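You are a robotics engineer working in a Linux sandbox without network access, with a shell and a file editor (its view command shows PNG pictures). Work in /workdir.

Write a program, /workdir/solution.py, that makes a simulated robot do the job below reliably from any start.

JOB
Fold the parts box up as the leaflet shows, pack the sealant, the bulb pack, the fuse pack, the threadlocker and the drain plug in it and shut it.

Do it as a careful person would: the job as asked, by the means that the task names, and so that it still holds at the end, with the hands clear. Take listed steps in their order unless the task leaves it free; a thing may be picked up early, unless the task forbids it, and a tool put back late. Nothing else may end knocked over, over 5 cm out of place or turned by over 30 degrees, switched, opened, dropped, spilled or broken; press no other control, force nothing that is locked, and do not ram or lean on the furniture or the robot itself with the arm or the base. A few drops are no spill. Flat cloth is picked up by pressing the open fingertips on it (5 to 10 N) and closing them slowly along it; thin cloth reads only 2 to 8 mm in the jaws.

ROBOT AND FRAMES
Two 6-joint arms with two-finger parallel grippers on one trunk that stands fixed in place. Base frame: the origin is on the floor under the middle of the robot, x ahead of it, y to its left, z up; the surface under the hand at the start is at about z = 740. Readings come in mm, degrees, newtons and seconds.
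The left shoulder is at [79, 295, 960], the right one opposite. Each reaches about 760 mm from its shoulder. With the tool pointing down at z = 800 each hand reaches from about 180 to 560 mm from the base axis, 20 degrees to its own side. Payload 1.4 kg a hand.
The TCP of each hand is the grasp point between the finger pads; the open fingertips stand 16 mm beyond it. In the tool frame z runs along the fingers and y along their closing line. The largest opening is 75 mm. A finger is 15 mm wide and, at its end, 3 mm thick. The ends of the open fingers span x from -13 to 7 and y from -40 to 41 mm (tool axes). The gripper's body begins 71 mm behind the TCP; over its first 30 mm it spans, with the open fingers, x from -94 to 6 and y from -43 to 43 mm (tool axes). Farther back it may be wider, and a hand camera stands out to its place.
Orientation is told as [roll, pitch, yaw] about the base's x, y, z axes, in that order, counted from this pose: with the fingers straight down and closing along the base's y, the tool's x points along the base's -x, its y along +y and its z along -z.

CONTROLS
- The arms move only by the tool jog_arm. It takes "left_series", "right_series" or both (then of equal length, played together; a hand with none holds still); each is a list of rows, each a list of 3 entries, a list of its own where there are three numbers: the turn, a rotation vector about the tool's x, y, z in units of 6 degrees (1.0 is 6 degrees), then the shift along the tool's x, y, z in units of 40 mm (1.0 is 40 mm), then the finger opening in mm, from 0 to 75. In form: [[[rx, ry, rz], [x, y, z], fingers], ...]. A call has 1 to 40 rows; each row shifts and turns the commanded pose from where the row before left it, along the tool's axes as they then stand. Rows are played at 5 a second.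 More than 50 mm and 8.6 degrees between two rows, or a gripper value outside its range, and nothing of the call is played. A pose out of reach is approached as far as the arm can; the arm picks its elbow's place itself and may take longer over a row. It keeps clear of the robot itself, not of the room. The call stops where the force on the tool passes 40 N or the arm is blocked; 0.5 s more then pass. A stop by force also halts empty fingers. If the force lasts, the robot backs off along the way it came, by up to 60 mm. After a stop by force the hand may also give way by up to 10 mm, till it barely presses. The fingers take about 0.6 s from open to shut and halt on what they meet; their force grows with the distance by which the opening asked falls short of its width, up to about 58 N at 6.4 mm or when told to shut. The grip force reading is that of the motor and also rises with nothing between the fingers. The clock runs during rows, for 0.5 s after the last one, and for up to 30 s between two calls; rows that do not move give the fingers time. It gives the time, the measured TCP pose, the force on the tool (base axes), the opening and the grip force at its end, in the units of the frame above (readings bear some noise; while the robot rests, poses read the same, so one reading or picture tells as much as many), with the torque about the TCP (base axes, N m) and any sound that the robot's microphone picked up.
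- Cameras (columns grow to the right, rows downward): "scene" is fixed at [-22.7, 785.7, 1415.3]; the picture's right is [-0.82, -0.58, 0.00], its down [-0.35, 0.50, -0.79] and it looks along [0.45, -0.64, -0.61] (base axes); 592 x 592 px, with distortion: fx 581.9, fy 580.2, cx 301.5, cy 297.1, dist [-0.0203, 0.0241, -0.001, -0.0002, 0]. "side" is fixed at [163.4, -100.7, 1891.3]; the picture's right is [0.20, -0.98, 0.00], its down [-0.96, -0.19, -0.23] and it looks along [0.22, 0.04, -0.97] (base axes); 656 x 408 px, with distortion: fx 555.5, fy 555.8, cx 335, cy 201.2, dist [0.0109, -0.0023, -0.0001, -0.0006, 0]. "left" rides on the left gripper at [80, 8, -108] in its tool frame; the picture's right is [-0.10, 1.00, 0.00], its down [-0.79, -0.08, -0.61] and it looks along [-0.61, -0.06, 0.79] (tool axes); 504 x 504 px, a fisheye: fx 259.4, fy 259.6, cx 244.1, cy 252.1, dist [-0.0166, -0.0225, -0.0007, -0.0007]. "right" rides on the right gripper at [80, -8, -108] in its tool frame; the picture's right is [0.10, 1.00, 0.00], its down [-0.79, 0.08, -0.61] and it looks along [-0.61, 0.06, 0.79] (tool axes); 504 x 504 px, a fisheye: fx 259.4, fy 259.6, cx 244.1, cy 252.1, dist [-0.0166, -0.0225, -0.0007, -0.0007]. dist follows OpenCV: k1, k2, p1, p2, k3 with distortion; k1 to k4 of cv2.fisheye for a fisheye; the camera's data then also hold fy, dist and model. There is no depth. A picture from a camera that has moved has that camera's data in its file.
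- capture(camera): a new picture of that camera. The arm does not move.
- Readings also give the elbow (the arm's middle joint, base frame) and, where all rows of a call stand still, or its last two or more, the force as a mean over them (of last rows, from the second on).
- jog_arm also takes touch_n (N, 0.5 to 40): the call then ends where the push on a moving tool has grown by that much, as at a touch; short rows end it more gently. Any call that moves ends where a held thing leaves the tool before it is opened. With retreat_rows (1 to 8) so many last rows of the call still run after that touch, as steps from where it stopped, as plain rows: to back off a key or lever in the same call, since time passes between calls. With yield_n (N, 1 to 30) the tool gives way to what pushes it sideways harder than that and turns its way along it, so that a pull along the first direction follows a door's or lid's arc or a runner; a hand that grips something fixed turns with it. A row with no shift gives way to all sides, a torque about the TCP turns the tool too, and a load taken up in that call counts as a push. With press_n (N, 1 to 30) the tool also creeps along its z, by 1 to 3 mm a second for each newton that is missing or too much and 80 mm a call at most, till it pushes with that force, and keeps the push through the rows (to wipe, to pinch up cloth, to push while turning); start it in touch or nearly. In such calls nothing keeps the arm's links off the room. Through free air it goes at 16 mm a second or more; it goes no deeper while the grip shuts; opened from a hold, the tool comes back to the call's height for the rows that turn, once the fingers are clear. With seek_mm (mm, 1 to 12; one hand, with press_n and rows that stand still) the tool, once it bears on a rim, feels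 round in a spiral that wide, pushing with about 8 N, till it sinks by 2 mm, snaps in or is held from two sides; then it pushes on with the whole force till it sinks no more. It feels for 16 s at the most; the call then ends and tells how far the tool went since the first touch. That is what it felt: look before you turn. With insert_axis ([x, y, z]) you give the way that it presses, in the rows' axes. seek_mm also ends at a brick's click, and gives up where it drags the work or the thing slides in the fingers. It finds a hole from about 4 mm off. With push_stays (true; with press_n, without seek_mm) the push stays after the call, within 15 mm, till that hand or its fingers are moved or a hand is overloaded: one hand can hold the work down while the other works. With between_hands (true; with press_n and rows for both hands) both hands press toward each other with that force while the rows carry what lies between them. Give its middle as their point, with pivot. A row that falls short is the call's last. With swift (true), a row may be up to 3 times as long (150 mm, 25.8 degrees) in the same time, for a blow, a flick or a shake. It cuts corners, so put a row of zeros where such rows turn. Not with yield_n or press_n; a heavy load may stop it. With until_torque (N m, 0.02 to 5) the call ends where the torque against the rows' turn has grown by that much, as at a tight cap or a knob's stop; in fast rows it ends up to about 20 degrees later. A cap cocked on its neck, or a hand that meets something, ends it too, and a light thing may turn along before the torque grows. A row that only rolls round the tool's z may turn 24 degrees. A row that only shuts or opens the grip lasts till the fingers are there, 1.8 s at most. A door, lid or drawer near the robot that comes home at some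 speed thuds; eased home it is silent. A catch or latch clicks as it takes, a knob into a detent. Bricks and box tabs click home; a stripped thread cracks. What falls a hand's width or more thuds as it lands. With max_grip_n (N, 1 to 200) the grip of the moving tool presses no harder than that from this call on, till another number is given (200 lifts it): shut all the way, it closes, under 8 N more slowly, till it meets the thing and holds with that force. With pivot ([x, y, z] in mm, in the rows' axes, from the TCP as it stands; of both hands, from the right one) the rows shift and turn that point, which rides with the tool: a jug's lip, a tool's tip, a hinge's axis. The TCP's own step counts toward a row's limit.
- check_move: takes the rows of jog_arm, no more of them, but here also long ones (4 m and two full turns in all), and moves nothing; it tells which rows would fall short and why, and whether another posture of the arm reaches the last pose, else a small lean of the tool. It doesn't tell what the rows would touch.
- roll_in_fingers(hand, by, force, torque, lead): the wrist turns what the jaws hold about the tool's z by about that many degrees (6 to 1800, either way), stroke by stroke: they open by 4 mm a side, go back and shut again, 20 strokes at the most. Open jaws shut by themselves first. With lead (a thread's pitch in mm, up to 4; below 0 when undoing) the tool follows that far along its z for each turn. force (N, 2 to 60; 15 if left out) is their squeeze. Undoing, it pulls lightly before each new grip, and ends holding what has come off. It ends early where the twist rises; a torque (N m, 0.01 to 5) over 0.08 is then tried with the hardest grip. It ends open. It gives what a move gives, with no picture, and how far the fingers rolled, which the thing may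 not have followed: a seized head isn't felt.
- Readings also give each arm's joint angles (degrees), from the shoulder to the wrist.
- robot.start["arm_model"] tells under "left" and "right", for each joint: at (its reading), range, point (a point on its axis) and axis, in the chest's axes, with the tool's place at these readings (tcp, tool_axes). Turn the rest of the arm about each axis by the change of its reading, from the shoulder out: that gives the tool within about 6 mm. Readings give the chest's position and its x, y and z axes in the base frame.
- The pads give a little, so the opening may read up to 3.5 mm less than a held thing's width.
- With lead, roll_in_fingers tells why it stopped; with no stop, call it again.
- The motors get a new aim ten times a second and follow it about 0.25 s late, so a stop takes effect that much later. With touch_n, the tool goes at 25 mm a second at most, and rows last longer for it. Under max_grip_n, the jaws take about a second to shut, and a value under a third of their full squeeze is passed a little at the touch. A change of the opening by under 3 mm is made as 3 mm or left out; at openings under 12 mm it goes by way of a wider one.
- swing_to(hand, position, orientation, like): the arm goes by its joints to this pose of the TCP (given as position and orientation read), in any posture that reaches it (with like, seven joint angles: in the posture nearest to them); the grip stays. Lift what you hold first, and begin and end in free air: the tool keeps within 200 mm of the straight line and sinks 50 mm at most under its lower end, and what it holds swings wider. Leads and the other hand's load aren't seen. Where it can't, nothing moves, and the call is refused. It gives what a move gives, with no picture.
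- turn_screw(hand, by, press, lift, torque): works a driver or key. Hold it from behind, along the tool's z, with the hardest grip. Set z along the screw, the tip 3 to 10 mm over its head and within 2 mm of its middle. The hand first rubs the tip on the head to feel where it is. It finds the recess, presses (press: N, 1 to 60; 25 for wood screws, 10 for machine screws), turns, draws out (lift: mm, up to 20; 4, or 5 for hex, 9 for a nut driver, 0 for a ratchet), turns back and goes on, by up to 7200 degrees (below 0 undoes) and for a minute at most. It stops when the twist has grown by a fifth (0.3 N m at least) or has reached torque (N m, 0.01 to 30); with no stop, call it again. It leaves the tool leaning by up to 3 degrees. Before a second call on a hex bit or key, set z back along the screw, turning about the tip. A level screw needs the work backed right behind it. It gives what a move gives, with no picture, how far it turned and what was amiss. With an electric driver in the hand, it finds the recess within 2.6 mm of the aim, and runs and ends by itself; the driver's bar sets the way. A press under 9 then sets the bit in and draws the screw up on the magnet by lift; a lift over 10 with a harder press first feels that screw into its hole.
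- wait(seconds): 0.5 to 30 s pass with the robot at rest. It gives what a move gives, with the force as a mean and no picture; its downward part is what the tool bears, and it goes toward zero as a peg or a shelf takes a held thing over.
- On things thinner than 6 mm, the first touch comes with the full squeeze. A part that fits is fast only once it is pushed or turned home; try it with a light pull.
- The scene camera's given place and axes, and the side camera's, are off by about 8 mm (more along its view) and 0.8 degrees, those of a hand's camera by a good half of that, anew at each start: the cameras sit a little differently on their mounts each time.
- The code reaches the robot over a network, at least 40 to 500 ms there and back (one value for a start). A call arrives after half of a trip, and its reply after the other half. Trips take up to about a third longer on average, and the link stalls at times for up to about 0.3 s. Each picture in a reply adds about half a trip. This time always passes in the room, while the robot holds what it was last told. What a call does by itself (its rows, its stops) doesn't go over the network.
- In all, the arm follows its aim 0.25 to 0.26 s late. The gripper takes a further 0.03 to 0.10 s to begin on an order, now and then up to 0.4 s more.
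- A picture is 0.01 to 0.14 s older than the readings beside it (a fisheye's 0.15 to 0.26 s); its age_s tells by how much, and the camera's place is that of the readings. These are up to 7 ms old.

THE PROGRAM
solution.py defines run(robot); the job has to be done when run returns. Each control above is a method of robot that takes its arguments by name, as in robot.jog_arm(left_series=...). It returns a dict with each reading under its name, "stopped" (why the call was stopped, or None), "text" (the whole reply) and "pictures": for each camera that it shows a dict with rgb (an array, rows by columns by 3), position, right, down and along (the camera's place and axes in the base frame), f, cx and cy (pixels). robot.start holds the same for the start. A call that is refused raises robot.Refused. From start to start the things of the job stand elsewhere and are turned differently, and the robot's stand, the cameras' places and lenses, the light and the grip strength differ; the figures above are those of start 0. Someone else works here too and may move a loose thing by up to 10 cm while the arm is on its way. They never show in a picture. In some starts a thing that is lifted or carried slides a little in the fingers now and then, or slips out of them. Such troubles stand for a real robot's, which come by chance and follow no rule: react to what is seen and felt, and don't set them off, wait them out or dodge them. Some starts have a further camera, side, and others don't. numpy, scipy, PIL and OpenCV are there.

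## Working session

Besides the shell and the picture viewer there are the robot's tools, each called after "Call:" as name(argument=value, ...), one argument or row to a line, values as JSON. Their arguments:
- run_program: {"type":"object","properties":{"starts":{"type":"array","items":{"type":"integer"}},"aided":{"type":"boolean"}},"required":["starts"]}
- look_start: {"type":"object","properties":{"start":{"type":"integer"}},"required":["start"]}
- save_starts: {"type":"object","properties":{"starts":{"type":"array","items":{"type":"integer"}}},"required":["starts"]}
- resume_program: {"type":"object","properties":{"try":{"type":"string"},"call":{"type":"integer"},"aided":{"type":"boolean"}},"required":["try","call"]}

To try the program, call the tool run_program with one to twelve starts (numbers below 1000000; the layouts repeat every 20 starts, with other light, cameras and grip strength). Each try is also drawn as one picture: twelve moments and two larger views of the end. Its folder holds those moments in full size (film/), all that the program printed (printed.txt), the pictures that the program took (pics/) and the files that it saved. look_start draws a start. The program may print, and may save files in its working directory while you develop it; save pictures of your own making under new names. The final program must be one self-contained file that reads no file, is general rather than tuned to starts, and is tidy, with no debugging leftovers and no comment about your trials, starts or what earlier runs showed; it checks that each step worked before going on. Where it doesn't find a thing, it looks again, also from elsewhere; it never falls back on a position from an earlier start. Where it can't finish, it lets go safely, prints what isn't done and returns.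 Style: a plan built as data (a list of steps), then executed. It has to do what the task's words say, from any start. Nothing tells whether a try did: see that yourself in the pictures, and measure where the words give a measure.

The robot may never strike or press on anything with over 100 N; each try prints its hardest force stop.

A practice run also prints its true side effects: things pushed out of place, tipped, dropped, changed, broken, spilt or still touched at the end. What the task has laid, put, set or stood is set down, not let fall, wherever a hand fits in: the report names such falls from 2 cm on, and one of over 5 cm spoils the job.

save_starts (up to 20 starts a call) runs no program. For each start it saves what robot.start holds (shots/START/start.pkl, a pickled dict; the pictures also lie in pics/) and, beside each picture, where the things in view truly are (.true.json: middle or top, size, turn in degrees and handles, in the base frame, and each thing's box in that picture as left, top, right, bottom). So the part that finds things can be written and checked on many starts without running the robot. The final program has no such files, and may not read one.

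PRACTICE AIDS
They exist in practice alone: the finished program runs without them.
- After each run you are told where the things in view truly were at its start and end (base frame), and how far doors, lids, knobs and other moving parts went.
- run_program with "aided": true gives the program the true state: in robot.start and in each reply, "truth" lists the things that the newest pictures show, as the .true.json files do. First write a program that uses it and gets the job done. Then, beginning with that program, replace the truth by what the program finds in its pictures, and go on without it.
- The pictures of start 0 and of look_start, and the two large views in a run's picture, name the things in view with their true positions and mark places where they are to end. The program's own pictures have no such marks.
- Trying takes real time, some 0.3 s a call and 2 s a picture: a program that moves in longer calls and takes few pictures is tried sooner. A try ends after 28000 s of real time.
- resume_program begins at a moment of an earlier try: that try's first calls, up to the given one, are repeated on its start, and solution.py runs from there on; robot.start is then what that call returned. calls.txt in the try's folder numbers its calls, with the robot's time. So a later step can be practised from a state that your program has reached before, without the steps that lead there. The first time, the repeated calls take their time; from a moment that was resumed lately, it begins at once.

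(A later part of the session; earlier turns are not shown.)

View /workdir/v/m.png

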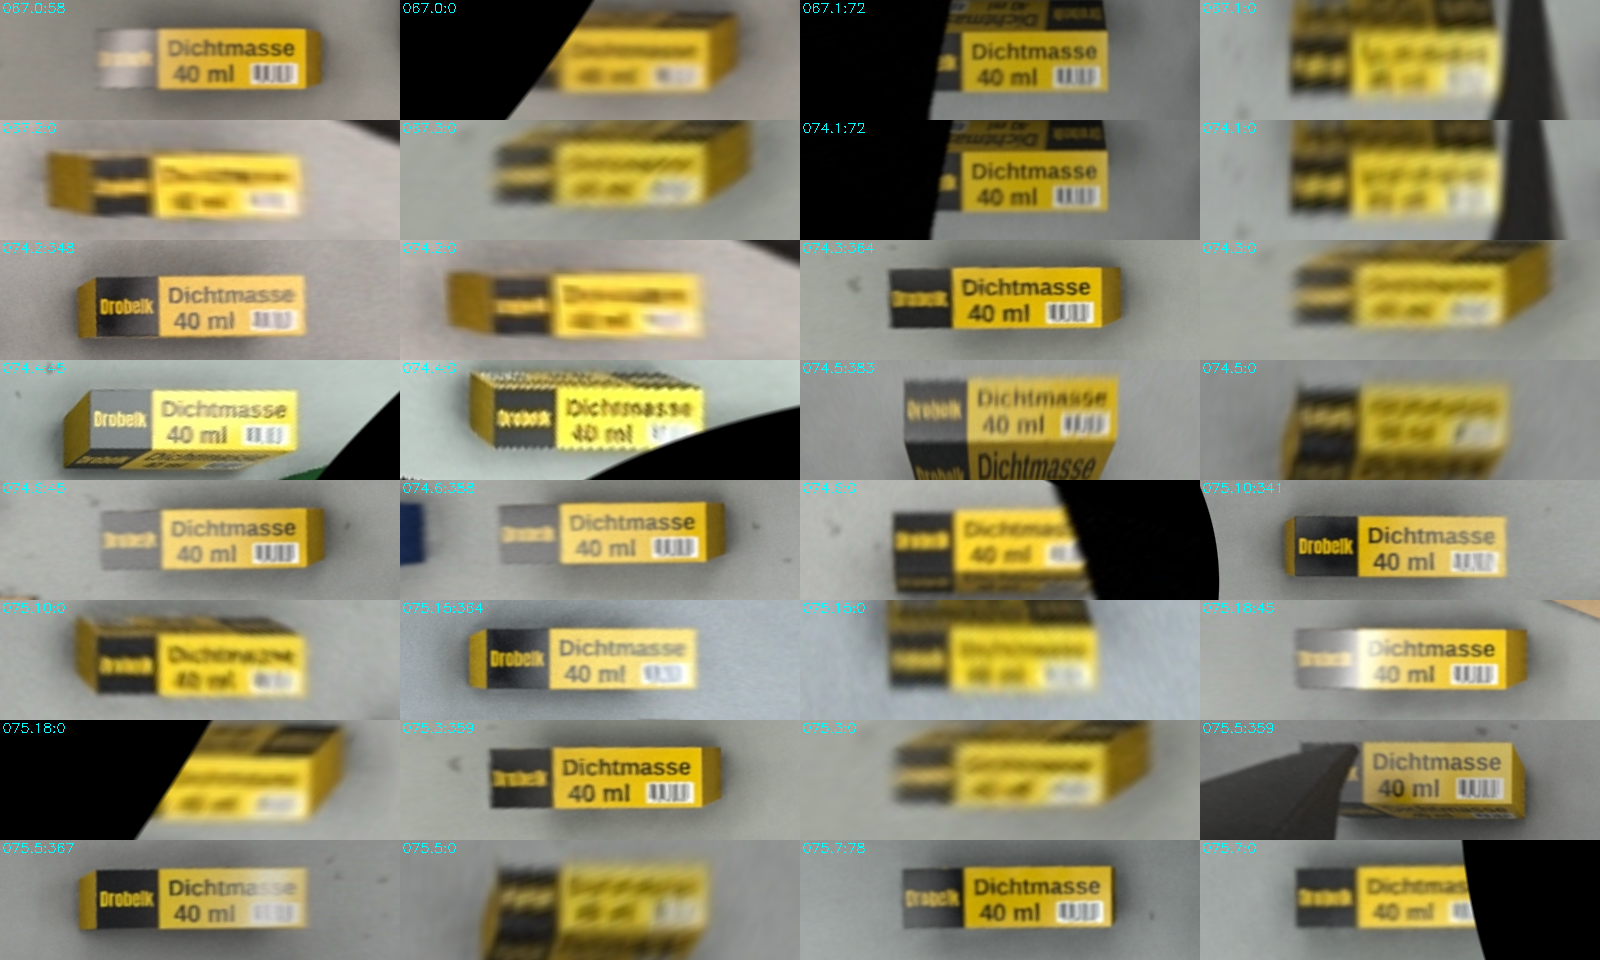

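```bash
cd /workdir/dev && cat > flip3.py <<'E'
from flip import *
def few(name):
    f=f'/tmp/{name[:4]}.pkl'
    if not os.path.exists(f):
        seen={};E=[]
        for d,i,V,t in gather(name):
            key=(d,i>0,tuple(np.round(np.array(t['centre'][:2])/30)))
            if key in seen or not any(v.shows(np.array([t['centre']]))[0] for v in V) or (d=='075_start10' and i>500): continue
            seen[key]=1;E.append((d,i,sorted([v for v in V if v.shows(np.array([t['centre']]))[0]],key=lambda v:norm(v.eye-t['centre']))[:3],t))
        pickle.dump(E,open(f,'wb'))
    return pickle.load(open(f,'rb'))
if __name__=='__main__':
  for n,W in (('sealant',((-2,1),(-3,1.5))),('bulb pack',(None,(-2,1))),('fuse pack',(None,(-2,1)))):
    D=few(n);K=KINDS[n];x,y,h=K.length/2,K.width/2,K.height;print(n)
    for w in W: test(K._replace(shapes=K.shapes+[(corners_of((.5*x,-.78*y,h),(.9*x,-.14*y,h)),w[0],0),(slab(-.92*x,-.48*x,3.5,h,h),w[1],0)]) if w else K,D)
E
python flip3.py
```

```text
sealant
n73/51 63/42 n58/46 65/41 64/38 65/43 n58/46 65/40 n73/38 64/38 n89/49 65/43 n72/37 65/38 n78/47!10 57/45 n71/51 n78/49 57/43 n82/40 61/41 n74/37 64/45 n61/51 50/33 n89/50 65/43 n54/47 n70/28 58/46 n89/53 71/49
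n70/44 61/37 n57/37 64/35 62/32 62/38 n57/38 63/35 n73/30 62/31 n88/40 61/38 n70/32 63/30 n77/43!10 55/42 n69/44 n75/41 54/39 n82/31 59/37 n74/29 62/39 n58/47 47/29 n88/41 62/38 n53/41 n71/24 55/42 n88/44 68/40
bulb pack
n62/51 65/58 n73/45 65/33 52/22 58/42 n73/44 n78/56 65/33 n81/44 66/28 n58/37 58/42 n56/23 n43/21!8 73/52 n77/58 60/43 n49/30 n48/29 55/43 n82/44 70/32 n56/43 n60/38 56/40 68/31 n53/35 58/42 n77/57 n54/36 59/43 n47/28 58/44
n61/39 61/38 n76/30 62/25 48/20 56/30 n75/29 n80/37 63/25 n83/29 63/28 n62/31 55/30 n56/15 n39/21 74/34 n78/39 56/28 n49/20 n48/20 54/33 n84/28 64/34 n56/35 n63/24 51/31 62/31 n56/28 55/30 n80/39 n55/26 56/28 n48/18 57/29
fuse pack
n71/60 66/47 n61/29 65/41 70/41 58/23 n61/29 n64/46!9 67/42 n57/24 n70/35 n70/35 70/41 n53/22 59/23 68/30 n48/0 71/56 n64/37 n59/42 n60/43 63/47 n65/50 n80/44 50/31 n60/33 46/28 n46/36 39/29 n53/22 n81/45 58/23 n73/28 n76/38 70/56 63/43
n71/44 63/35 n62/19 60/35 60/39 49/27 n62/20 n67/31!9 62/37 n57/19 n71/21 n72/20 60/39 n52/23 50/28 63/33 n40/0 66/41 n56/22 n61/32 n62/32 58/38 n68/34 n80/30 45/29 n51/30 45/22 n48/26 33/23 n52/24 n85/36 49/27 n76/31 n77/25 66/40 60/35
```

```bash
cd /workdir/dev && cat ed.py && cat > e_tmp.py <<'E'
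from ed import *
sub('p3','''(slab(-0.4 * x, x, y, height, height), 1, 0)], 0)''','''(slab(-0.4 * x, x, y, height, height), 1, 0),
        (corners_of((0.5 * x, -0.78 * y, height), (0.9 * x, -0.14 * y, height)), -2, 0)], 0)''')
sub('p3','''    x, y = length / 2, width / 2
''','''    """A carton whose top has a band across one end and a bar code in a corner of the other."""
    x, y = length / 2, width / 2
''')
E
python e_tmp.py && python -c "
from flip3 import *
for n in list(KINDS)[:3]: test(KINDS[n],few(n))"
```

```text
import glob
def sub(part,a,b,n=1):
    p=glob.glob(f'/workdir/src/{part}_*.py')[0] if not part.startswith('/') else part;s=open(p).read()
    assert s.count(a)>=1,(part,a[:60]);assert n is None or s.count(a)==n,(part,s.count(a),a[:60])
    open(p,'w').write(s.replace(a,b))
def cut(part,a,z,b):
    """replaces from a up to (not including) z"""
    p=glob.glob(f'/workdir/src/{part}_*.py')[0] if not part.startswith('/') else part;s=open(p).read()
    i=s.index(a);j=s.index(z,i+1);open(p,'w').write(s[:i]+b+s[j:])
n74/53 61/40 n56/49 62/38 61/39 61/37 n56/49 62/38 n69/40 61/39 n85/50 61/37 n70/39 61/38 n77/48!9 53/44 n70/54 n77/51 53/45 n77/42 59/41 n69/38 62/44 n61/53 49/31 n85/50 62/37 n51/48 n64/28 53/45 n87/59 68/53
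n65/40 64/39 n78/28 66/17 48/14 58/29 n78/26 n81/38 66/17 n85/24 66/21 n63/31 57/29 n60/13 n41/17 76/33 n80/39 60/29 n52/21 n51/21 56/31 n86/25 66/27 n59/36 n64/23 53/30 65/25 n57/29 57/28 n81/40 n57/27 59/28 n50/19 60/30
n74/46 65/31 n64/17 62/28 62/32 51/21 n64/18 n68/31!9 64/29 n59/15 n73/17 n74/18 62/32 n55/19 52/22 64/25 n41/0 69/40 n57/18 n62/30 n63/31 59/35 n68/30 n83/25 47/27 n53/27 47/18 n46/22 33/22 n55/20 n85/26 51/21 n78/23 n80/18 69/40 63/31
```

```bash
cd /workdir/dev && cat > e_tmp.py <<'E'
from ed import *
sub('p2','''    def loose_creases(self):
        locked = LOCKED if self.angles | LOCKED == self.angles else ()
        return [name for name in HINGED if abs(self.angles[name]) > 5 and name not in locked]
''','''    @property
    def locked(self):
        return self.angles | LOCKED == self.angles

    def loose_creases(self):
        return [name for name in HINGED if abs(self.angles[name]) > 5 and not (self.locked and name in LOCKED)]
''')
sub('p45','''    balls = np.vstack([arm.balls_at(read + arm.offsets, width) for arm, (read, width) in shot.postures.items()])
    return View(shot.picture, shot.arm.pose_at(shot.postures[shot.arm][0] + shot.arm.offsets) @ shot.arm.camera, balls)
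''','''    hand = shot.arm.pose_at(shot.postures[shot.arm][0] + shot.arm.offsets)
    balls = [arm.balls_at(read + arm.offsets, width) for arm, (read, width) in shot.postures.items()]
    return View(shot.picture, hand @ shot.arm.camera, np.vstack([*balls, carried(shot.arm.load, hand)]))
''')
sub('p5','max(0.35, 0.75 * quality)','max(0.35, 0.8 * quality)')
# folding
sub('p6','''SPOTS = {"front": [("inner wall", -165), ("front wall", -110), ("floor", -20)], "back": [("flap", 308), ("lid", 240)]}
''','''SPOTS = {"front": [("inner wall", -165), ("front wall", -110), ("floor", -20)],
         "back": [("flap", 308), ("lid", 240), ("far wing", 228), ("lid", 170)]}
''')
sub('p6','''                    for x in (0, -45, 45) for pitch in (15, 30, 45) for turned in (0, 25, 50, 75, -25)), key=ease)
''','''                    for x in (0, -45, 45, 108) if inside_outline(vec(x, y)[None], PANELS[name].outline)[0]
                    for pitch in (15, 30, 45) for turned in (0, 25, 50, 75, -25)), key=ease)
''')
sub('p6','''    # ---- holding the box for the other hand
''','''    def lead_to_station(self):
        """One hand takes the box by its finished front wall and leads it over the table."""
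        self.bench.go_to(self.back, *PARKED)
        self.grip_front(self.front)
        self.box.pose = self.station
        self.hands.track(self.front, [self.gripping_front(28, 0, 2)], step=6, rotation=2)
        self.ungrip_front(self.front)
        self.bench.measure(self.front)

    # ---- holding the box for the other hand
''')
sub('p6','''self.gripping_front(90, 32), step=15)''','''self.gripping_front(90, 32), step=15, still=2)''')
sub('p6','''        self.bench.move(arm, *(rolled(by, tight, force=press, command=0) for by in np.arange(3, angle + 1, 3)), step=12)
''','''        rolls = [*np.arange(0.5, 5, 0.5), *np.arange(6, angle + 1, 3)]  # slowly while the outer finger leaves the table
        self.bench.move(arm, *(rolled(by, tight, force=press, command=0) for by in rolls), step=12)
''')
sub('p6','''            below = np.interp(angle, (start, 90), (depth, length - radius))
            return tip(length * c - 9 * max(0, 1 - angle / 70), length * s - below, 0.8 * resistance(angle))
''','''            below = np.interp(angle, (start, start + 30), (depth, 9))
            return tip(length * c - 9 * max(0, 1 - angle / 70), length * s - below, resistance(angle))
''')
sub('p6','''*map(at_edge, np.arange(start, 90, 8)), behind(90, resistance(90)))''','''*map(at_edge, np.arange(start, 94, 8)))''')
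sub('p6','''        self.bench.approach(arm, lambda: self.pushing_lid(start - 3, bent, 132, 22))
''','''        self.bench.travel(arm, self.pushing_lid(start - 3, self.box.angles["lid"], 132, 22))
''')
cut('p6','''        trim = self.hands.track(arm, [self.on_top_of_lid(50, 34''','''        self.bench.move(arm, self.on_top_of_lid(86''','''        trim = self.hands.track(arm, [self.on_top_of_lid(50, 34, -44, 60), self.on_top_of_lid(50, 38, -22, 60),
                                      self.on_corner(50, 68, 40, (0, 0), 30), self.on_corner(52, 88, 42, (3, -1), 29),
                                      self.on_corner(56, 106, 46)], within=3, step=5)
        for flap in (106, 116, 126):
            trim = self.hands.track(arm, [self.on_corner(64, flap, 54)], within=3, trim=trim, step=5)
            tuck = [self.on_corner(71, flap, 64), self.on_corner(78, flap - 3, 70)]
            self.hands.track(arm, tuck, within=3, times=2, trim=trim, step=5)
            if arm.miss(tuck[-1]) < 8:
                break
        else:
            raise Trouble("the flap does not go in behind the front wall")
        self.hands.track(arm, [self.on_top_of_lid(lid, 70, -18, 75, 2) for lid in (79, 86)],
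                         within=4, times=2, trim=arm.lean / 2, step=5, rotation=4)
''')
sub('p6','within=4, times=2, trim=arm.lean / 2, step=5, rotation=4)','within=4, times=2, trim=trim, step=5, rotation=4)')
sub('p6','reach, force=(0, 0), low=27','reach, force=(5, -1), low=27')
# packing
sub('p7','''        return (abs(apply(inverse''','''        return self.box.locked and (abs(apply(inverse''')
sub('p7','''return 2 * LIFT if self.in_box(pose) else LIFT''','''return 76 if self.in_box(pose) else 34''')
sub('p7','LIFT, USUAL_PITCH = 34, 18','USUAL_PITCH = 18')
sub('p7','"sealant": (-13, 53, 0)','"sealant": (-13, 54, 0)')
cut('p7','''    def carry(self, name, carry, goal):''','''    def hooks(self''','''    def lower(self, arm, hand, opening=None):
        """Goes down to a pose in steps, or until the hand meets something. Gives how far above the pose it stays."""
        trim, height = 0, (arm.aim - hand)[2, 3]
        for z in np.linspace(min(60, height - 12), 0, 5):
            trim = self.bench.hands.track(arm, [Way(shifted(hand, z * Z), opening)], times=1, trim=trim)
            if (arm.pose - arm.aim)[2, 3] > 8 and z < 50:
                break
        return (arm.pose - hand)[2, 3]

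    @staticmethod
    def holds(arm, name):
        return -9 < arm.width - KINDS[name].width < 4

    def check_grip(self, arm, name):
        if not self.holds(arm, name):
            raise Trouble(f"the {name} is not rightly in the fingers")

    def carry(self, name, carry, goal):
        """Takes the thing to the goal. Tells whether it did: it may not have been where it was thought to be."""
        bench, arm = self.bench, carry.arm
        pick = self.go_over(arm, name, carry.pick)
        if pick is None:
            return False
        start = self.things[name]
        if self.lower(arm, pick, self.opening(name, start)) > 8:
            raise Trouble(f"the fingers do not get down beside the {name}")
        bench.move(arm, Way(pick, 0, trim=arm.lean), still=4, max_grip_n=10)
        self.check_grip(arm, name)
        slack = frame(None, (inverse(pick) @ arm.pose)[:3, 3] * (1, 0, 1))
        arm.load = carried(self.balls_of(name, self.things.pop(name)), inverse(pick))
        try:
            bench.move(arm, Way(shifted(pick, self.above(start) * Z)), step=10)
            self.set_down(arm, name, carry.place @ slack, goal)
        except Trouble:
            if len(arm.load) and self.holds(arm, name):
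                self.set_down(arm, name, pick @ slack, start)
            raise
        finally:
            where = arm.pose @ inverse(pick @ slack) @ start
            self.things[name] = frame(rz(heading(where)), (*where[:2, 3], TABLE + CARD * self.in_box(where)))
        return True

    def set_down(self, arm, name, hand, goal):
        """Sets down what the hand holds. Over the box it first looks where that lies."""
        bench, known = self.bench, self.box.pose
        bench.travel(arm, Way(shifted(hand, self.above(goal) * Z)), step=25, still=2)
        if self.in_box(goal):
            bench.measure(arm)
            hand = self.box.pose @ inverse(known) @ hand
            bench.travel(arm, Way(shifted(hand, self.above(goal) * Z)), step=25)
        self.check_grip(arm, name)
        if self.lower(arm, shifted(hand, -Z)) > 30:
            raise Trouble(f"the {name} does not go down to its place")
        self.check_grip(arm, name)
        arm.load = NO_BALLS
        bench.move(arm, Way(arm.aim, self.opening(name, goal), trim=arm.lean), still=2, max_grip_n=200)
        bench.move(arm, Way(shifted(hand, (self.above(goal) + 10) * Z)), step=15, still=2)

''')
sub('p7','''            if not carry:
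                self.set_aside(name, picks)''','''            if not carry and self.in_box(self.things[name]):
                return self.look_for(self.bench.arms["left"], name)
            if not carry:
                self.set_aside(name, picks)''')
# plan
sub('p8','''# must then have kept, `station` names where the box is to lie, and `back` tells that it can undo the step before it.
Fold = namedtuple("Fold", "title action hand how hold states least station back", defaults=(None, False))
Chore = namedtuple("Chore", "title action how", defaults=((),))
''','''# must then have kept, `station` names where the box is to lie, and `needs` an earlier step that it builds on.
Fold = namedtuple("Fold", "title action hand how hold states least station needs", defaults=(None, None))
Chore = namedtuple("Chore", "title action how needs", defaults=((), None))
''')
sub('p8','''    return Fold(f"break the crease of the {name}", Folder.break_crease, hand, dict(how, name=name), None,
                [{name: (-2, 50)}], {name: 10},''','''    return Fold(f"lift the {name}", Folder.break_crease, hand, dict(how, name=name), None,
                [{name: (-2, 50)}], {name: 14},''')
sub('p8','''name, ears = f"{end} side", {f"{end} {which} ear": (-70, 10) for which in ("front", "back")}''','''name, ears = f"{end} side", [f"{end} front ear", f"{end} back ear"]''')
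sub('p8','''    return Fold(f"fold up the {name}", Folder.fold_over, "front", how, ON_FLOOR, [{name: (5, 125)} | ears], {name: 90}, end)''','''    states = [{name: (35, 125)} | dict.fromkeys(ears, (-70, 10)), {name: (0, 35)} | dict.fromkeys(ears, 0)]
    return Fold(f"fold up the {name}", Folder.fold_over, "front", how, ON_FLOOR, states, {name: 90}, end, f"lift the {name}")''')
sub('p8','''how, BESIDE_WINGS, [{name: (5, 130)}], {name: 90}, end)''','''how, BESIDE_WINGS,
                [{name: (0, 130)}], {name: 90}, end, f"lift the {name}")''')
sub('p8','''    Fold("roll the inner wall over the ears", Folder.roll_front, "front", {}, ON_LID, ROLLED, {"front wall": 80, "inner wall": 160}),
    Fold("press the tabs home", Folder.press_tabs, "front", {}, ON_LID, ROLLED, {"front wall": 80, "inner wall": 160}, back=True),''','''    Fold("roll the inner wall in", Folder.roll_front, "front", {}, ON_LID, ROLLED, {"inner wall": 160}),
    Fold("press the tabs home", Folder.press_tabs, "front", {}, ON_LID, ROLLED, {"inner wall": 160},
         needs="roll the inner wall in"),''')
sub('p8','''[{"flap": (5, 110)}], {"flap": 55}, "near"),''','''[{"flap": (0, 110)}], {"flap": 55}, "near", "lift the flap"),''')
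sub('p8','''[{"back wall": (5, 85), "lid": (-10, 40)}]''','''[{"back wall": (5, 85), "lid": 10}]''')
sub('p8','{"lid": 79}','{"lid": 81}')
sub('p8','{"lid": 89}, back=True),\n]','{"lid": 89}, needs="tuck the lid in"),\n]\nSTEPS = {step.title: step for step in PLAN}')
sub('p8','''        self.let_go()
        self.packer.make_room()
        for _ in range(3):
            if self.folder.astray() > 5:
                self.folder.slide_to_station()
''','''        self.let_go()
        self.packer.make_room()
        for _ in range(3):
            if self.folder.astray() > 5:
                self.folder.lead_to_station() if self.bench.box.locked else self.folder.slide_to_station()
''')
sub('p8','''        self.let_go()
        self.packer.pack(name)''','''        self.let_go()
        if self.folder.astray() > 30:
            self.settle()
        self.packer.pack(name)''')
sub('p8','''        if self.folder.astray() > 30 or step.station and not self.folder.at_station():
''','''        shut = self.bench.box.angles["lid"] > 70
        if self.folder.astray() > 30 and not shut or step.station and not self.folder.at_station():
''')
cut('p8','''    def work(self, plan, index=0):''','''    def finish(self):''','''    def achieve(self, step, tries=4):
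        """Tries a step until it is done, making good in between what it builds on."""
        for _ in range(tries):
            if self.attempt(step):
                return True
            if step.needs and not self.holds(STEPS[step.needs]) and not self.achieve(STEPS[step.needs], 2):
                break
        return False

    def work(self, plan):
        """Gives the steps that could not be done."""
        return list(itertools.dropwhile(self.achieve, plan))

''')
sub('/workdir/dev/dj.py','job.work(PLAN[:stop],index)','job.work(PLAN[index:stop])')
sub('/workdir/dev/lg.py','a.__dict__.update(x);','a.__dict__.update(x);a.load=NO_BALLS;')
sub('/workdir/dev/dry2.py','Packer.check_grip=lambda *a:None','Packer.holds=lambda *a:True')
E
python e_tmp.py && printf '\n\n' >> ../src/p4_motion.py; for f in ../src/p*.py; do tail -c 4 $f | od -c | head -1; done; python dry2.py 7 2>&1 | grep -v "roll_front\|hook_tabs\|break_wall" | tail -30
```

```text
0000000   )  \n  \n  \n
0000000   )  \n  \n  \n
0000000   t  \n  \n  \n
0000000   ]  \n  \n  \n
0000000   m  \n  \n  \n
0000000   )  \n  \n  \n
0000000   )  \n  \n  \n
0000000   )  \n  \n  \n
0000000   .   "   )  \n
  carry bulb r 18 0 [453, -206] -> [455, -385]
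  carry seal r 0 0 [280, -279] -> [335, -385]
== 7 station [374, -38]
  carry seal r 18 0 [335, -385] -> [361, 16]
  carry bulb r 18 0 [455, -385] -> [380, -59]
  draw fuse [643, -234] [526, -311]
  carry fuse r 18 0 [526, -311] -> [325, -58]
  carry thre l 18 0 [209, 574] -> [429, -33]
  carry drai l 18 0 [395, 497] -> [328, -19]
  tight left shut_lid 1613 {'box': (-11, '')}
  robot 987 cpu 23
```

```bash
cd /workdir/dev && cat > e_tmp.py <<'E'
from ed import *
cut('p7','''            if not carry and self.in_box''','''        raise Trouble(f"the {name} does not come''','''            if carry:
                if self.carry(name, carry, self.slot(name)):
                    return self.bench.measure(carry.arm)
            elif not self.in_box(self.things[name]):
                self.set_aside(name, picks)
            else:                                       # it has slipped in where no hand can take it again
                self.look_for(min(self.bench.arms.values(), key=lambda arm: abs(arm.pose[1, 3])), name)
                if self.in_box(self.things[name]):
                    return
''')
sub('/workdir/dev/dry4.py','Packer.check_grip=lambda *a:None','Packer.holds=lambda *a:True')
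E
python e_tmp.py; (python dry4.py 0 1 2 3 4 5 6 8 9 > /tmp/a.txt 2>&1 &  python dry4.py 10 11 12 13 14 15 16 17 18 19 > /tmp/b.txt 2>&1; wait); cat /tmp/a.txt /tmp/b.txt | cut -c1-200 | grep -v "tight.*plate': (1[0-9]" | head -60
```

```text
  carry seal r 18 0 [486, -311] -> [485, -385]
  carry drai l 18 0 [497, 384] -> [500, 430]
  carry bulb r 18 0 [421, -202] -> [365, -385]
  carry fuse r 18 0 [570, -217] -> [560, -460]
== 0 station [374, -38]
  carry seal r 18 0 [485, -385] -> [369, 22]
  carry bulb r 18 0 [365, -385] -> [388, -53]
  carry fuse r 18 0 [560, -460] -> [333, -52]
  draw thre [590, 493] [467, 426]
  carry thre l 18 8 [467, 426] -> [437, -27]
  carry drai l 18 0 [500, 430] -> [336, -13]
  robot 359 cpu 19
  carry drai l 18 0 [405, 257] -> [350, 415]
  carry thre l 18 0 [404, 442] -> [425, 460]
  carry seal r 18 0 [536, -402] -> [530, -400]
  carry fuse r 18 0 [498, -258] -> [410, -385]
  carry bulb r -24 0 [217, -377] -> [320, -415]
== 1 station [374, -38]
  carry seal r 18 0 [530, -400] -> [369, 22]
  carry bulb r 18 0 [320, -415] -> [388, -53]
  carry fuse r 18 0 [410, -385] -> [333, -52]
  carry thre l 18 0 [425, 460] -> [437, -27]
  carry drai l 18 0 [350, 415] -> [336, -13]
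  robot 361 cpu 16
  carry drai l 18 0 [523, 240] -> [530, 415]
  carry thre l 18 0 [446, 390] -> [425, 430]
== 2 station [374, -38]
  carry seal r 18 0 [541, -396] -> [369, 22]
  carry bulb r 18 0 [395, -419] -> [388, -53]
  carry fuse r 36 0 [648, -480] -> [560, -475]
  carry fuse r 18 0 [560, -475] -> [333, -52]
  carry thre l 18 0 [425, 430] -> [437, -27]
  carry drai l 18 0 [530, 415] -> [336, -13]
  robot 309 cpu 13
  carry drai l 18 0 [560, 269] -> [560, 415]
  carry thre l 18 0 [495, 201] -> [455, 430]
== 3 station [374, -38]
  carry seal r 18 0 [563, -510] -> [369, 22]
  carry bulb r 18 0 [400, -453] -> [388, -53]
  draw fuse [684, -387] [544, -383]
  carry fuse r 18 0 [544, -383] -> [333, -52]
  carry thre l 18 0 [455, 430] -> [437, -27]
  carry drai l 18 0 [560, 415] -> [336, -13]
  robot 305 cpu 17
  carry bulb r 18 0 [319, -212] -> [335, -385]
  carry seal r 18 0 [426, -310] -> [440, -445]
  carry thre l 12 0 [241, 340] -> [320, 430]
== 4 station [374, -38]
  carry seal r 18 0 [440, -445] -> [369, 22]
  carry bulb r 18 0 [335, -385] -> [388, -53]
  carry fuse r 18 0 [498, -396] -> [333, -52]
  carry thre l 18 0 [320, 430] -> [437, -27]
  tight left lower 1781 {'plate': (9, '')}
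  tight left lower 1781 {'plate': (8, '')}
  tight left carry 1803 {'plate': (8, '')}
  carry drai l 18 0 [349, 532] -> [336, -13]
  robot 305 cpu 12
  carry drai l 18 0 [539, 408] -> [560, 415]
  carry bulb r 18 0 [456, -261] -> [455, -385]
== 5 station [374, -38]Traceback (most recent call last):
  File "/workdir/dev/e_tmp.py", line 12, in <module>
    sub('/workdir/dev/dry4.py','Packer.check_grip=lambda *a:None','Packer.holds=lambda *a:True')
    ~~~^^^^^^^^^^^^^^^^^^^^^^^^^^^^^^^^^^^^^^^^^^^^^^^^^^^^^^^^^^^^^^^^^^^^^^^^^^^^^^^^^^^^^^^^^
  File "/workdir/dev/ed.py", line 4, in sub
    assert s.count(a)>=1,(part,a[:60]);assert n is None or s.count(a)==n,(part,s.count(a),a[:60])
           ^^^^^^^^^^^^^
AssertionError: ('/workdir/dev/dry4.py', 'Packer.check_grip=lambda *a:None')
```

```bash
cd /workdir && grep -h -i "trouble\|Error\|tight.*(-" /tmp/a.txt /tmp/b.txt | cut -c1-160 | head; python -c "import solution"
```

```text
  tight left go_over 1769 {'stand': (-5, '')}
```

Call:
run_program(
  starts=[5,7,10,18,17,9],
  aided=true,
)

```text
start 5: the program ran to its end; ended at 1501 s after 682 calls; force stops 0; side effects: none; picture: runs/076_start5/film.png
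truly, at the start (base frame, mm): parts box middle [446.0, 86.0, 741.0], turned 23.0 degrees; sealant middle [748.0, -242.0, 751.0], turned -82.0 degrees; parts box inside top [445.0, 87.0, 743.0], turned 23.0 degrees; bulb pack middle [456.0, -261.0, 751.0], turned -22.0 degrees; fuse pack middle [652.0, -153.0, 749.0], turned -112.0 degrees; threadlocker middle [724.0, 477.0, 750.0], turned 104.0 degrees; drain plug middle [539.0, 408.0, 751.0], turned -82.0 degrees; parts box back wall middle [403.0, 185.0, 741.0], turned to -0.0 degrees (shut 90.0, open 0.0); parts box left back ear middle [286.0, 135.0, 741.0], turned to 0.0 degrees (shut 90.0, open 0.0); parts box lid middle [363.0, 280.0, 741.0], turned to 0.0 degrees (shut 90.0, open 0.0); parts box left lid wing middle [254.0, 237.0, 741.0], turned to 0.0 degrees (shut 90.0, open 0.0); parts box left side middle [328.0, 36.0, 741.0], turned to 0.0 degrees (shut 90.0, open 0.0); parts box right back ear middle [521.0, 235.0, 741.0], turned to 0.0 degrees (shut 90.0, open 0.0); parts box right lid wing middle [470.0, 329.0, 741.0], turned to 0.0 degrees (shut 90.0, open 0.0); parts box right side middle [564.0, 136.0, 741.0], turned to 0.0 degrees (shut 90.0, open 0.0); parts box lid flap middle [324.0, 371.0, 741.0], turned to 0.0 degrees (shut 90.0, open 0.0)
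truly, at the end (base frame, mm): parts box middle [376.0, -37.0, 741.0], turned 0.0 degrees; sealant middle [363.0, 12.0, 754.0], turned 10.0 degrees; parts box inside top [376.0, -36.0, 743.0], turned 0.0 degrees; bulb pack middle [380.0, -58.0, 754.0], turned 90.0 degrees; fuse pack middle [329.0, -58.0, 752.0], turned -180.0 degrees; threadlocker middle [431.0, -20.0, 753.0], turned 89.0 degrees; parts box wall top middle [376.0, -116.0, 794.0], turned to 93.3 degrees (shut 90.0, open 0.0); parts box front wall middle [376.0, -119.0, 768.0], turned to 89.5 degrees (shut 90.0, open 0.0); parts box left front ear middle [304.0, -116.0, 768.0], turned to 89.6 degrees (shut 90.0, open 0.0); parts box inner wall middle [376.0, -112.0, 768.0], turned to 86.0 degrees (shut 90.0, open 0.0); parts box lid flap middle [376.0, -108.0, 772.0], turned to 87.2 degrees (shut 90.0, open 0.0); parts box right front ear middle [448.0, -116.0, 768.0], turned to 89.6 degrees (shut 90.0, open 0.0); parts box back wall middle [376.0, 45.0, 768.0], turned to 87.6 degrees (shut 90.0, open 0.0); parts box left back ear middle [304.0, 41.0, 768.0], turned to 89.5 degrees (shut 90.0, open 0.0); parts box lid middle [376.0, -30.0, 794.0], turned to 92.5 degrees (shut 90.0, open 0.0); parts box left lid wing middle [281.0, -33.0, 774.0], turned to 95.7 degrees (shut 90.0, open 0.0)
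truly, parts that move: parts box back wall turns from 90 (shut) to 0 (open) degrees: -0 at the start, -1.2 to 87.6 on the way, 87.6 at the end; parts box left back ear turns from 90 (shut) to 0 (open) degrees: 0 at the start, -72.6 to 155.4 on the way, 89.5 at the end; parts box lid turns from 90 (shut) to 0 (open) degrees: 0 at the start, -0.4 to 92.5 on the way, 92.5 at the end; parts box left lid wing turns from 90 (shut) to 0 (open) degrees: 0 at the start, 0 to 172 on the way, 95.7 at the end; parts box left side turns from 90 (shut) to 0 (open) degrees: 0 at the start, 0 to 159.1 on the way, 90.8 at the end; parts box right back ear turns from 90 (shut) to 0 (open) degrees: 0 at the start, -73 to 155.1 on the way, 88.8 at the end; parts box right lid wing turns from 90 (shut) to 0 (open) degrees: 0 at the start, 0 to 172 on the way, 96.8 at the end; parts box right side turns from 90 (shut) to 0 (open) degrees: 0 at the start, 0 to 159.2 on the way, 90.4 at the end
fails [25, 28, 29] left [] t 1501

start 7: the program ran to its end; ended at 725 s after 254 calls; force stops 0; side effects: none; picture: runs/076_start7/film.png
truly, at the start (base frame, mm): parts box middle [304.0, 31.0, 741.0], turned 30.0 degrees; sealant middle [280.0, -279.0, 751.0], turned 176.0 degrees; parts box inside top [303.0, 32.0, 743.0], turned 30.0 degrees; bulb pack middle [453.0, -206.0, 751.0], turned 13.0 degrees; fuse pack middle [643.0, -234.0, 749.0], turned 91.0 degrees; threadlocker middle [225.0, 573.0, 750.0], turned -4.0 degrees; drain plug middle [395.0, 497.0, 751.0], turned 39.0 degrees; parts box right back ear middle [360.0, 189.0, 741.0], turned to 0.0 degrees (shut 90.0, open 0.0); parts box right lid wing middle [297.0, 276.0, 741.0], turned to 0.0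 degrees (shut 90.0, open 0.0); parts box back wall middle [250.0, 124.0, 741.0], turned to -0.0 degrees (shut 90.0, open 0.0); parts box lid middle [197.0, 213.0, 741.0], turned to -0.0 degrees (shut 90.0, open 0.0); parts box right side middle [415.0, 96.0, 741.0], turned to 0.0 degrees (shut 90.0, open 0.0); parts box lid flap middle [148.0, 298.0, 741.0], turned to 0.0 degrees (shut 90.0, open 0.0); leaflet middle [614.0, 165.0, 873.0], turned -84.0 degrees; parts box left back ear middle [139.0, 59.0, 741.0], turned to 0.0 degrees (shut 90.0, open 0.0); parts box left lid wing middle [94.0, 157.0, 741.0], turned to 0.0 degrees (shut 90.0, open 0.0)
truly, at the end (base frame, mm): parts box middle [304.0, 31.0, 741.0], turned 30.0 degrees; sealant middle [280.0, -279.0, 751.0], turned 176.0 degrees; parts box inside top [303.0, 32.0, 743.0], turned 30.0 degrees; bulb pack middle [453.0, -206.0, 751.0], turned 13.0 degrees; fuse pack middle [643.0, -234.0, 749.0], turned 91.0 degrees; threadlocker middle [225.0, 573.0, 750.0], turned -4.0 degrees; drain plug middle [395.0, 497.0, 751.0], turned 39.0 degrees; parts box right lid wing middle [297.0, 276.0, 741.0], turned to 0.0 degrees (shut 90.0, open 0.0); parts box right back ear middle [360.0, 189.0, 741.0], turned to 0.0 degrees (shut 90.0, open 0.0); parts box lid middle [197.0, 213.0, 741.0], turned to -0.0 degrees (shut 90.0, open 0.0); parts box lid flap middle [148.0, 298.0, 741.0], turned to 0.0 degrees (shut 90.0, open 0.0); parts box left front ear middle [248.0, -126.0, 741.0], turned to -0.0 degrees (shut 90.0, open 0.0); parts box back wall middle [250.0, 124.0, 741.0], turned to -0.0 degrees (shut 90.0, open 0.0); parts box inner wall middle [389.0, -114.0, 741.0], turned to -0.0 degrees (shut 90.0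, open 0.0); parts box wall top middle [374.0, -88.0, 741.0], turned to -0.0 degrees (shut 90.0, open 0.0); parts box right side middle [415.0, 96.0, 741.0], turned to 0.0 degrees (shut 90.0, open 0.0)
truly, parts that move: parts box right back ear turns from 90 (shut) to 0 (open) degrees: 0 at the start, 0 to 0 on the way, 0 at the end; parts box right lid wing turns from 90 (shut) to 0 (open) degrees: 0 at the start, 0 to 0 on the way, 0 at the end; parts box back wall turns from 90 (shut) to 0 (open) degrees: -0 at the start, -0 to -0 on the way, -0 at the end; parts box lid turns from 90 (shut) to 0 (open) degrees: -0 at the start, -0 to -0 on the way, -0 at the end; parts box right side turns from 90 (shut) to 0 (open) degrees: 0 at the start, 0 to 0 on the way, 0 at the end; parts box lid flap turns from 90 (shut) to 0 (open) degrees: 0 at the start, 0 to 0 on the way, 0 at the end; parts box left back ear turns from 90 (shut) to 0 (open) degrees: 0 at the start, 0 to 0 on the way, 0 at the end; parts box left lid wing turns from 90 (shut) to 0 (open) degrees: 0 at the start, 0 to 0 on the way, 0 at the end
fails [0, 0, 0, 0] left look round t 724

start 10: the program ran to its end; ended at 1416 s after 568 calls; force stops 1, the hardest at 40 N; side effects: none; picture: runs/076_start10/film.png
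truly, at the start (base frame, mm): parts box middle [468.0, -142.0, 741.0], turned 26.0 degrees; sealant middle [396.0, -414.0, 751.0], turned 17.0 degrees; parts box inside top [468.0, -140.0, 743.0], turned 26.0 degrees; bulb pack middle [552.0, -448.0, 751.0], turned 150.0 degrees; fuse pack middle [702.0, -467.0, 749.0], turned 85.0 degrees; threadlocker middle [547.0, 233.0, 750.0], turned -17.0 degrees; drain plug middle [670.0, 329.0, 751.0], turned -179.0 degrees; parts box lid flap middle [334.0, 138.0, 741.0], turned to 0.0 degrees (shut 90.0, open 0.0); parts box lid middle [377.0, 49.0, 741.0], turned to 0.0 degrees (shut 90.0, open 0.0); parts box left lid wing middle [269.0, 1.0, 741.0], turned to 0.0 degrees (shut 90.0, open 0.0); parts box right lid wing middle [481.0, 103.0, 741.0], turned to 0.0 degrees (shut 90.0, open 0.0); parts box back wall middle [421.0, -44.0, 741.0], turned to -0.0 degrees (shut 90.0, open 0.0); parts box left back ear middle [306.0, -100.0, 741.0], turned to 0.0 degrees (shut 90.0, open 0.0); parts box right back ear middle [537.0, 11.0, 741.0], turned to 0.0 degrees (shut 90.0, open 0.0); parts box left side middle [353.0, -197.0, 741.0], turned to 0.0 degrees (shut 90.0, open 0.0); parts box right side middle [584.0, -86.0, 741.0], turned to 0.0 degrees (shut 90.0, open 0.0)
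truly, at the end (base frame, mm): parts box middle [381.0, -28.0, 741.0], turned -3.0 degrees; sealant middle [370.0, 27.0, 754.0], turned -4.0 degrees; parts box inside top [381.0, -26.0, 743.0], turned -3.0 degrees; bulb pack middle [384.0, -51.0, 754.0], turned -93.0 degrees; fuse pack middle [334.0, -45.0, 752.0], turned 177.0 degrees; threadlocker middle [434.0, -43.0, 753.0], turned -90.0 degrees; drain plug middle [337.0, -8.0, 754.0], turned 87.0 degrees; parts box wall top middle [377.0, -106.0, 794.0], turned to 94.0 degrees (shut 90.0, open 0.0); parts box front wall middle [377.0, -109.0, 768.0], turned to 89.5 degrees (shut 90.0, open 0.0); parts box left front ear middle [305.0, -103.0, 768.0], turned to 89.6 degrees (shut 90.0, open 0.0); parts box inner wall middle [378.0, -102.0, 768.0], turned to 85.2 degrees (shut 90.0, open 0.0); parts box lid flap middle [378.0, -98.0, 772.0], turned to 87.4 degrees (shut 90.0, open 0.0); parts box right front ear middle [449.0, -109.0, 768.0], turned to 89.6 degrees (shut 90.0, open 0.0); parts box left back ear middle [313.0, 54.0, 768.0], turned to 89.5 degrees (shut 90.0, open 0.0); parts box back wall middle [385.0, 55.0, 768.0], turned to 87.6 degrees (shut 90.0, open 0.0); parts box lid middle [382.0, -21.0, 794.0], turned to 92.3 degrees (shut 90.0, open 0.0)
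truly, parts that move: parts box lid flap turns from 90 (shut) to 0 (open) degrees: 0 at the start, 0 to 113.5 on the way, 87.4 at the end; parts box lid turns from 90 (shut) to 0 (open) degrees: 0 at the start, -0.4 to 92.3 on the way, 92.3 at the end; parts box left lid wing turns from 90 (shut) to 0 (open) degrees: 0 at the start, 0 to 172 on the way, 96.5 at the end; parts box right lid wing turns from 90 (shut) to 0 (open) degrees: 0 at the start, 0 to 172 on the way, 97.9 at the end; parts box back wall turns from 90 (shut) to 0 (open) degrees: -0 at the start, -0.9 to 87.6 on the way, 87.6 at the end; parts box left back ear turns from 90 (shut) to 0 (open) degrees: 0 at the start, -72.4 to 155.5 on the way, 89.5 at the end; parts box right back ear turns from 90 (shut) to 0 (open) degrees: 0 at the start, -72.5 to 155.4 on the way, 89.6 at the end; parts box left side turns from 90 (shut) to 0 (open) degrees: 0 at the start, 0 to 159 on the way, 90 at the end
fails [8, 8, 18] left [] t 1416

start 18: the program ran to its end; ended at 621 s after 263 calls; force stops 0; side effects: none; picture: runs/076_start18/film.png
truly, at the start (base frame, mm): parts box middle [433.0, 39.0, 741.0], turned -176.0 degrees; sealant middle [579.0, -342.0, 751.0], turned 100.0 degrees; parts box inside top [433.0, 37.0, 743.0], turned -176.0 degrees; bulb pack middle [504.0, -471.0, 751.0], turned 134.0 degrees; fuse pack middle [667.0, -386.0, 749.0], turned 82.0 degrees; threadlocker middle [654.0, 346.0, 750.0], turned -84.0 degrees; drain plug middle [594.0, 447.0, 751.0], turned -119.0 degrees; parts box inner wall middle [422.0, 206.0, 741.0], turned to -0.0 degrees (shut 90.0, open 0.0); parts box lid flap middle [452.0, -271.0, 741.0], turned to 0.0 degrees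 (shut 90.0, open 0.0); parts box wall top middle [424.0, 176.0, 741.0], turned to -0.0 degrees (shut 90.0, open 0.0); parts box right lid wing middle [329.0, -183.0, 741.0], turned to 0.0 degrees (shut 90.0, open 0.0); parts box front wall middle [426.0, 147.0, 741.0], turned to -0.0 degrees (shut 90.0, open 0.0); parts box right front ear middle [298.0, 138.0, 741.0], turned to -0.0 degrees (shut 90.0, open 0.0); parts box lid middle [446.0, -172.0, 741.0], turned to 0.0 degrees (shut 90.0, open 0.0)
truly, at the end (base frame, mm): parts box middle [396.0, 33.0, 742.0], turned 180.0 degrees; sealant middle [388.0, -430.0, 751.0], turned -2.0 degrees; parts box inside top [396.0, 31.0, 743.0], turned 180.0 degrees; bulb pack middle [504.0, -471.0, 751.0], turned 134.0 degrees; fuse pack middle [667.0, -386.0, 749.0], turned 82.0 degrees; threadlocker middle [654.0, 346.0, 750.0], turned -84.0 degrees; drain plug middle [594.0, 447.0, 751.0], turned -119.0 degrees; parts box lid flap middle [396.0, -276.0, 748.0], turned to 18.2 degrees (shut 90.0, open 0.0); parts box inner wall middle [397.0, 198.0, 752.0], turned to 21.6 degrees (shut 90.0, open 0.0); parts box right lid wing middle [279.0, -182.0, 748.0], turned to 17.5 degrees (shut 90.0, open 0.0); parts box lid middle [396.0, -179.0, 741.0], turned to 0.0 degrees (shut 90.0, open 0.0); parts box right front ear middle [280.0, 134.0, 770.0], turned to -38.0 degrees (shut 90.0, open 0.0); parts box wall top middle [397.0, 171.0, 742.0], turned to 2.4 degrees (shut 90.0, open 0.0); parts box front wall middle [397.0, 141.0, 742.0], turned to 0.0 degrees (shut 90.0, open 0.0); parts box left lid wing middle [512.0, -182.0, 748.0], turned to 18.2 degrees (shut 90.0, open 0.0); parts box right back ear middle [278.0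, -67.0, 770.0], turned to -41.2 degrees (shut 90.0, open 0.0)
truly, parts that move: parts box inner wall turns from 90 (shut) to 0 (open) degrees: -0 at the start, -0 to 52.2 on the way, 21.6 at the end; parts box lid flap turns from 90 (shut) to 0 (open) degrees: 0 at the start, 0 to 46.1 on the way, 18.2 at the end; parts box wall top turns from 90 (shut) to 0 (open) degrees: -0 at the start, -0.1 to 7.2 on the way, 2.4 at the end; parts box right lid wing turns from 90 (shut) to 0 (open) degrees: 0 at the start, 0 to 42 on the way, 17.5 at the end; parts box front wall turns from 90 (shut) to 0 (open) degrees: -0 at the start, -0.1 to 0.7 on the way, 0 at the end; parts box right front ear turns from 90 (shut) to 0 (open) degrees: -0 at the start, -67.4 to -0 on the way, -38 at the end; parts box lid turns from 90 (shut) to 0 (open) degrees: 0 at the start, 0 to 0.1 on the way, 0 at the end; parts box right side turns from 90 (shut) to 0 (open) degrees: 0 at the start, 0 to 159.1 on the way, 95.1 at the end
fails [8, 10, 10, 10, 10] left turn in the far back ear t 621

start 17: the program ran to its end; ended at 410 s after 184 calls; force stops 0; side effects: none; picture: runs/076_start17/film.png
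truly, at the start (base frame, mm): parts box middle [295.0, -48.0, 741.0], turned -8.0 degrees; sealant middle [353.0, -336.0, 751.0], turned -135.0 degrees; parts box inside top [296.0, -46.0, 743.0], turned -8.0 degrees; bulb pack middle [533.0, -303.0, 751.0], turned -48.0 degrees; fuse pack middle [357.0, -486.0, 749.0], turned 144.0 degrees; threadlocker middle [535.0, 301.0, 750.0], turned -25.0 degrees; drain plug middle [369.0, 314.0, 751.0], turned 178.0 degrees; parts box back wall middle [311.0, 59.0, 741.0], turned to -0.0 degrees (shut 90.0, open 0.0); parts box left back ear middle [184.0, 77.0, 741.0], turned to 0.0 degrees (shut 90.0, open 0.0); parts box lid middle [326.0, 161.0, 741.0], turned to 0.0 degrees (shut 90.0, open 0.0); parts box left side middle [168.0, -29.0, 741.0], turned to 0.0 degrees (shut 90.0, open 0.0); parts box left lid wing middle [210.0, 181.0, 741.0], turned to 0.0 degrees (shut 90.0, open 0.0); parts box right back ear middle [438.0, 40.0, 741.0], turned to 0.0 degrees (shut 90.0, open 0.0); parts box inner wall middle [271.0, -214.0, 741.0], turned to -0.0 degrees (shut 90.0, open 0.0); parts box wall top middle [275.0, -185.0, 741.0], turned to -0.0 degrees (shut 90.0, open 0.0); parts box right side middle [422.0, -67.0, 741.0], turned to 0.0 degrees (shut 90.0, open 0.0)
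truly, at the end (base frame, mm): parts box middle [341.0, -38.0, 742.0], turned -1.0 degrees; sealant middle [356.0, -385.0, 751.0], turned -180.0 degrees; parts box inside top [341.0, -36.0, 743.0], turned -1.0 degrees; bulb pack middle [533.0, -383.0, 751.0], turned -1.0 degrees; fuse pack middle [357.0, -486.0, 749.0], turned 144.0 degrees; threadlocker middle [574.0, 431.0, 750.0], turned 1.0 degrees; drain plug middle [457.0, 415.0, 751.0], turned -53.0 degrees; parts box lid flap middle [344.0, 272.0, 741.0], turned to 0.0 degrees (shut 90.0, open 0.0); parts box inner wall middle [339.0, -205.0, 742.0], turned to 0.0 degrees (shut 90.0, open 0.0); parts box wall top middle [339.0, -176.0, 742.0], turned to 0.3 degrees (shut 90.0, open 0.0); parts box lid middle [343.0, 173.0, 741.0], turned to 0.0 degrees (shut 90.0, open 0.0); parts box left lid wing middle [226.0, 178.0, 742.0], turned to 0.0 degrees (shut 90.0, open 0.0); parts box front wall middle [340.0, -146.0, 742.0], turned to -0.0 degrees (shut 90.0, open 0.0); parts box right lid wing middle [461.0, 175.0, 742.0], turned to 0.0 degrees (shut 90.0, open 0.0); parts box left front ear middle [212.0, -144.0, 742.0], turned to 0.0 degrees (shut 90.0, open 0.0); parts box right front ear middle [468.0, -147.0, 742.0], turned to 0.0 degrees (shut 90.0, open 0.0)
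truly, parts that move: parts box back wall turns from 90 (shut) to 0 (open) degrees: -0 at the start, -0 to -0 on the way, -0 at the end; parts box left back ear turns from 90 (shut) to 0 (open) degrees: 0 at the start, 0 to 0 on the way, 0 at the end; parts box lid turns from 90 (shut) to 0 (open) degrees: 0 at the start, 0 to 0 on the way, 0 at the end; parts box left side turns from 90 (shut) to 0 (open) degrees: 0 at the start, 0 to 0 on the way, 0 at the end; parts box left lid wing turns from 90 (shut) to 0 (open) degrees: 0 at the start, 0 to 0 on the way, 0 at the end; parts box right back ear turns from 90 (shut) to 0 (open) degrees: 0 at the start, 0 to 0 on the way, 0 at the end; parts box inner wall turns from 90 (shut) to 0 (open) degrees: -0 at the start, -0 to -0 on the way, 0 at the end; parts box wall top turns from 90 (shut) to 0 (open) degrees: -0 at the start, -0 to 0.3 on the way, 0.3 at the end
fails [2, 2, 2, 2] left lift the inner wall t 410

start 9: the program ran to its end; ended at 201 s after 84 calls; force stops 0; side effects: none; picture: runs/076_start9/film.png
truly, at the start (base frame, mm): parts box middle [296.0, -104.0, 741.0], turned -15.0 degrees; sealant middle [316.0, -409.0, 751.0], turned 34.0 degrees; parts box inside top [296.0, -102.0, 743.0], turned -15.0 degrees; bulb pack middle [434.0, -324.0, 751.0], turned -21.0 degrees; fuse pack middle [449.0, -467.0, 749.0], turned 113.0 degrees; threadlocker middle [215.0, 317.0, 750.0], turned 70.0 degrees; drain plug middle [527.0, 417.0, 751.0], turned 157.0 degrees; parts box back wall middle [323.0, 1.0, 741.0], turned to -0.0 degrees (shut 90.0, open 0.0); parts box left back ear middle [199.0, 33.0, 741.0], turned to 0.0 degrees (shut 90.0, open 0.0); parts box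 left lid wing middle [236.0, 134.0, 741.0], turned to 0.0 degrees (shut 90.0, open 0.0); parts box lid middle [349.0, 101.0, 741.0], turned to 0.0 degrees (shut 90.0, open 0.0); parts box lid flap middle [373.0, 196.0, 741.0], turned to 0.0 degrees (shut 90.0, open 0.0); parts box left side middle [172.0, -72.0, 741.0], turned to 0.0 degrees (shut 90.0, open 0.0); parts box right lid wing middle [463.0, 75.0, 741.0], turned to 0.0 degrees (shut 90.0, open 0.0); parts box right back ear middle [447.0, -32.0, 741.0], turned to 0.0 degrees (shut 90.0, open 0.0); parts box right side middle [420.0, -136.0, 741.0], turned to 0.0 degrees (shut 90.0, open 0.0)
truly, at the end (base frame, mm): parts box middle [296.0, -104.0, 741.0], turned -15.0 degrees; sealant middle [316.0, -409.0, 751.0], turned 34.0 degrees; parts box inside top [296.0, -102.0, 743.0], turned -15.0 degrees; bulb pack middle [442.0, -384.0, 751.0], turned 0.0 degrees; fuse pack middle [449.0, -467.0, 749.0], turned 113.0 degrees; threadlocker middle [215.0, 317.0, 750.0], turned 70.0 degrees; drain plug middle [527.0, 417.0, 751.0], turned 157.0 degrees; parts box inner wall middle [254.0, -266.0, 741.0], turned to -0.0 degrees (shut 90.0, open 0.0); parts box right front ear middle [393.0, -240.0, 741.0], turned to -0.0 degrees (shut 90.0, open 0.0); parts box wall top middle [261.0, -237.0, 741.0], turned to -0.0 degrees (shut 90.0, open 0.0); parts box front wall middle [269.0, -208.0, 741.0], turned to -0.0 degrees (shut 90.0, open 0.0); parts box lid flap middle [373.0, 196.0, 741.0], turned to 0.0 degrees (shut 90.0, open 0.0); parts box right side middle [420.0, -136.0, 741.0], turned to 0.0 degrees (shut 90.0, open 0.0); parts box left lid wing middle [236.0, 134.0, 741.0], turned to 0.0 degrees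 (shut 90.0, open 0.0); parts box lid middle [349.0, 101.0, 741.0], turned to 0.0 degrees (shut 90.0, open 0.0); parts box left front ear middle [145.0, -176.0, 741.0], turned to -0.0 degrees (shut 90.0, open 0.0)
truly, parts that move: parts box back wall turns from 90 (shut) to 0 (open) degrees: -0 at the start, -0 to -0 on the way, -0 at the end; parts box left back ear turns from 90 (shut) to 0 (open) degrees: 0 at the start, 0 to 0 on the way, 0 at the end; parts box left lid wing turns from 90 (shut) to 0 (open) degrees: 0 at the start, 0 to 0 on the way, 0 at the end; parts box lid turns from 90 (shut) to 0 (open) degrees: 0 at the start, 0 to 0 on the way, 0 at the end; parts box lid flap turns from 90 (shut) to 0 (open) degrees: 0 at the start, 0 to 0 on the way, 0 at the end; parts box left side turns from 90 (shut) to 0 (open) degrees: 0 at the start, 0 to 0 on the way, 0 at the end; parts box right lid wing turns from 90 (shut) to 0 (open) degrees: 0 at the start, 0 to 0 on the way, 0 at the end; parts box right back ear turns from 90 (shut) to 0 (open) degrees: 0 at the start, 0 to 0 on the way, 0 at the end
fails [1, 1, 1, 1] left make room and bring the blank near t 201
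```

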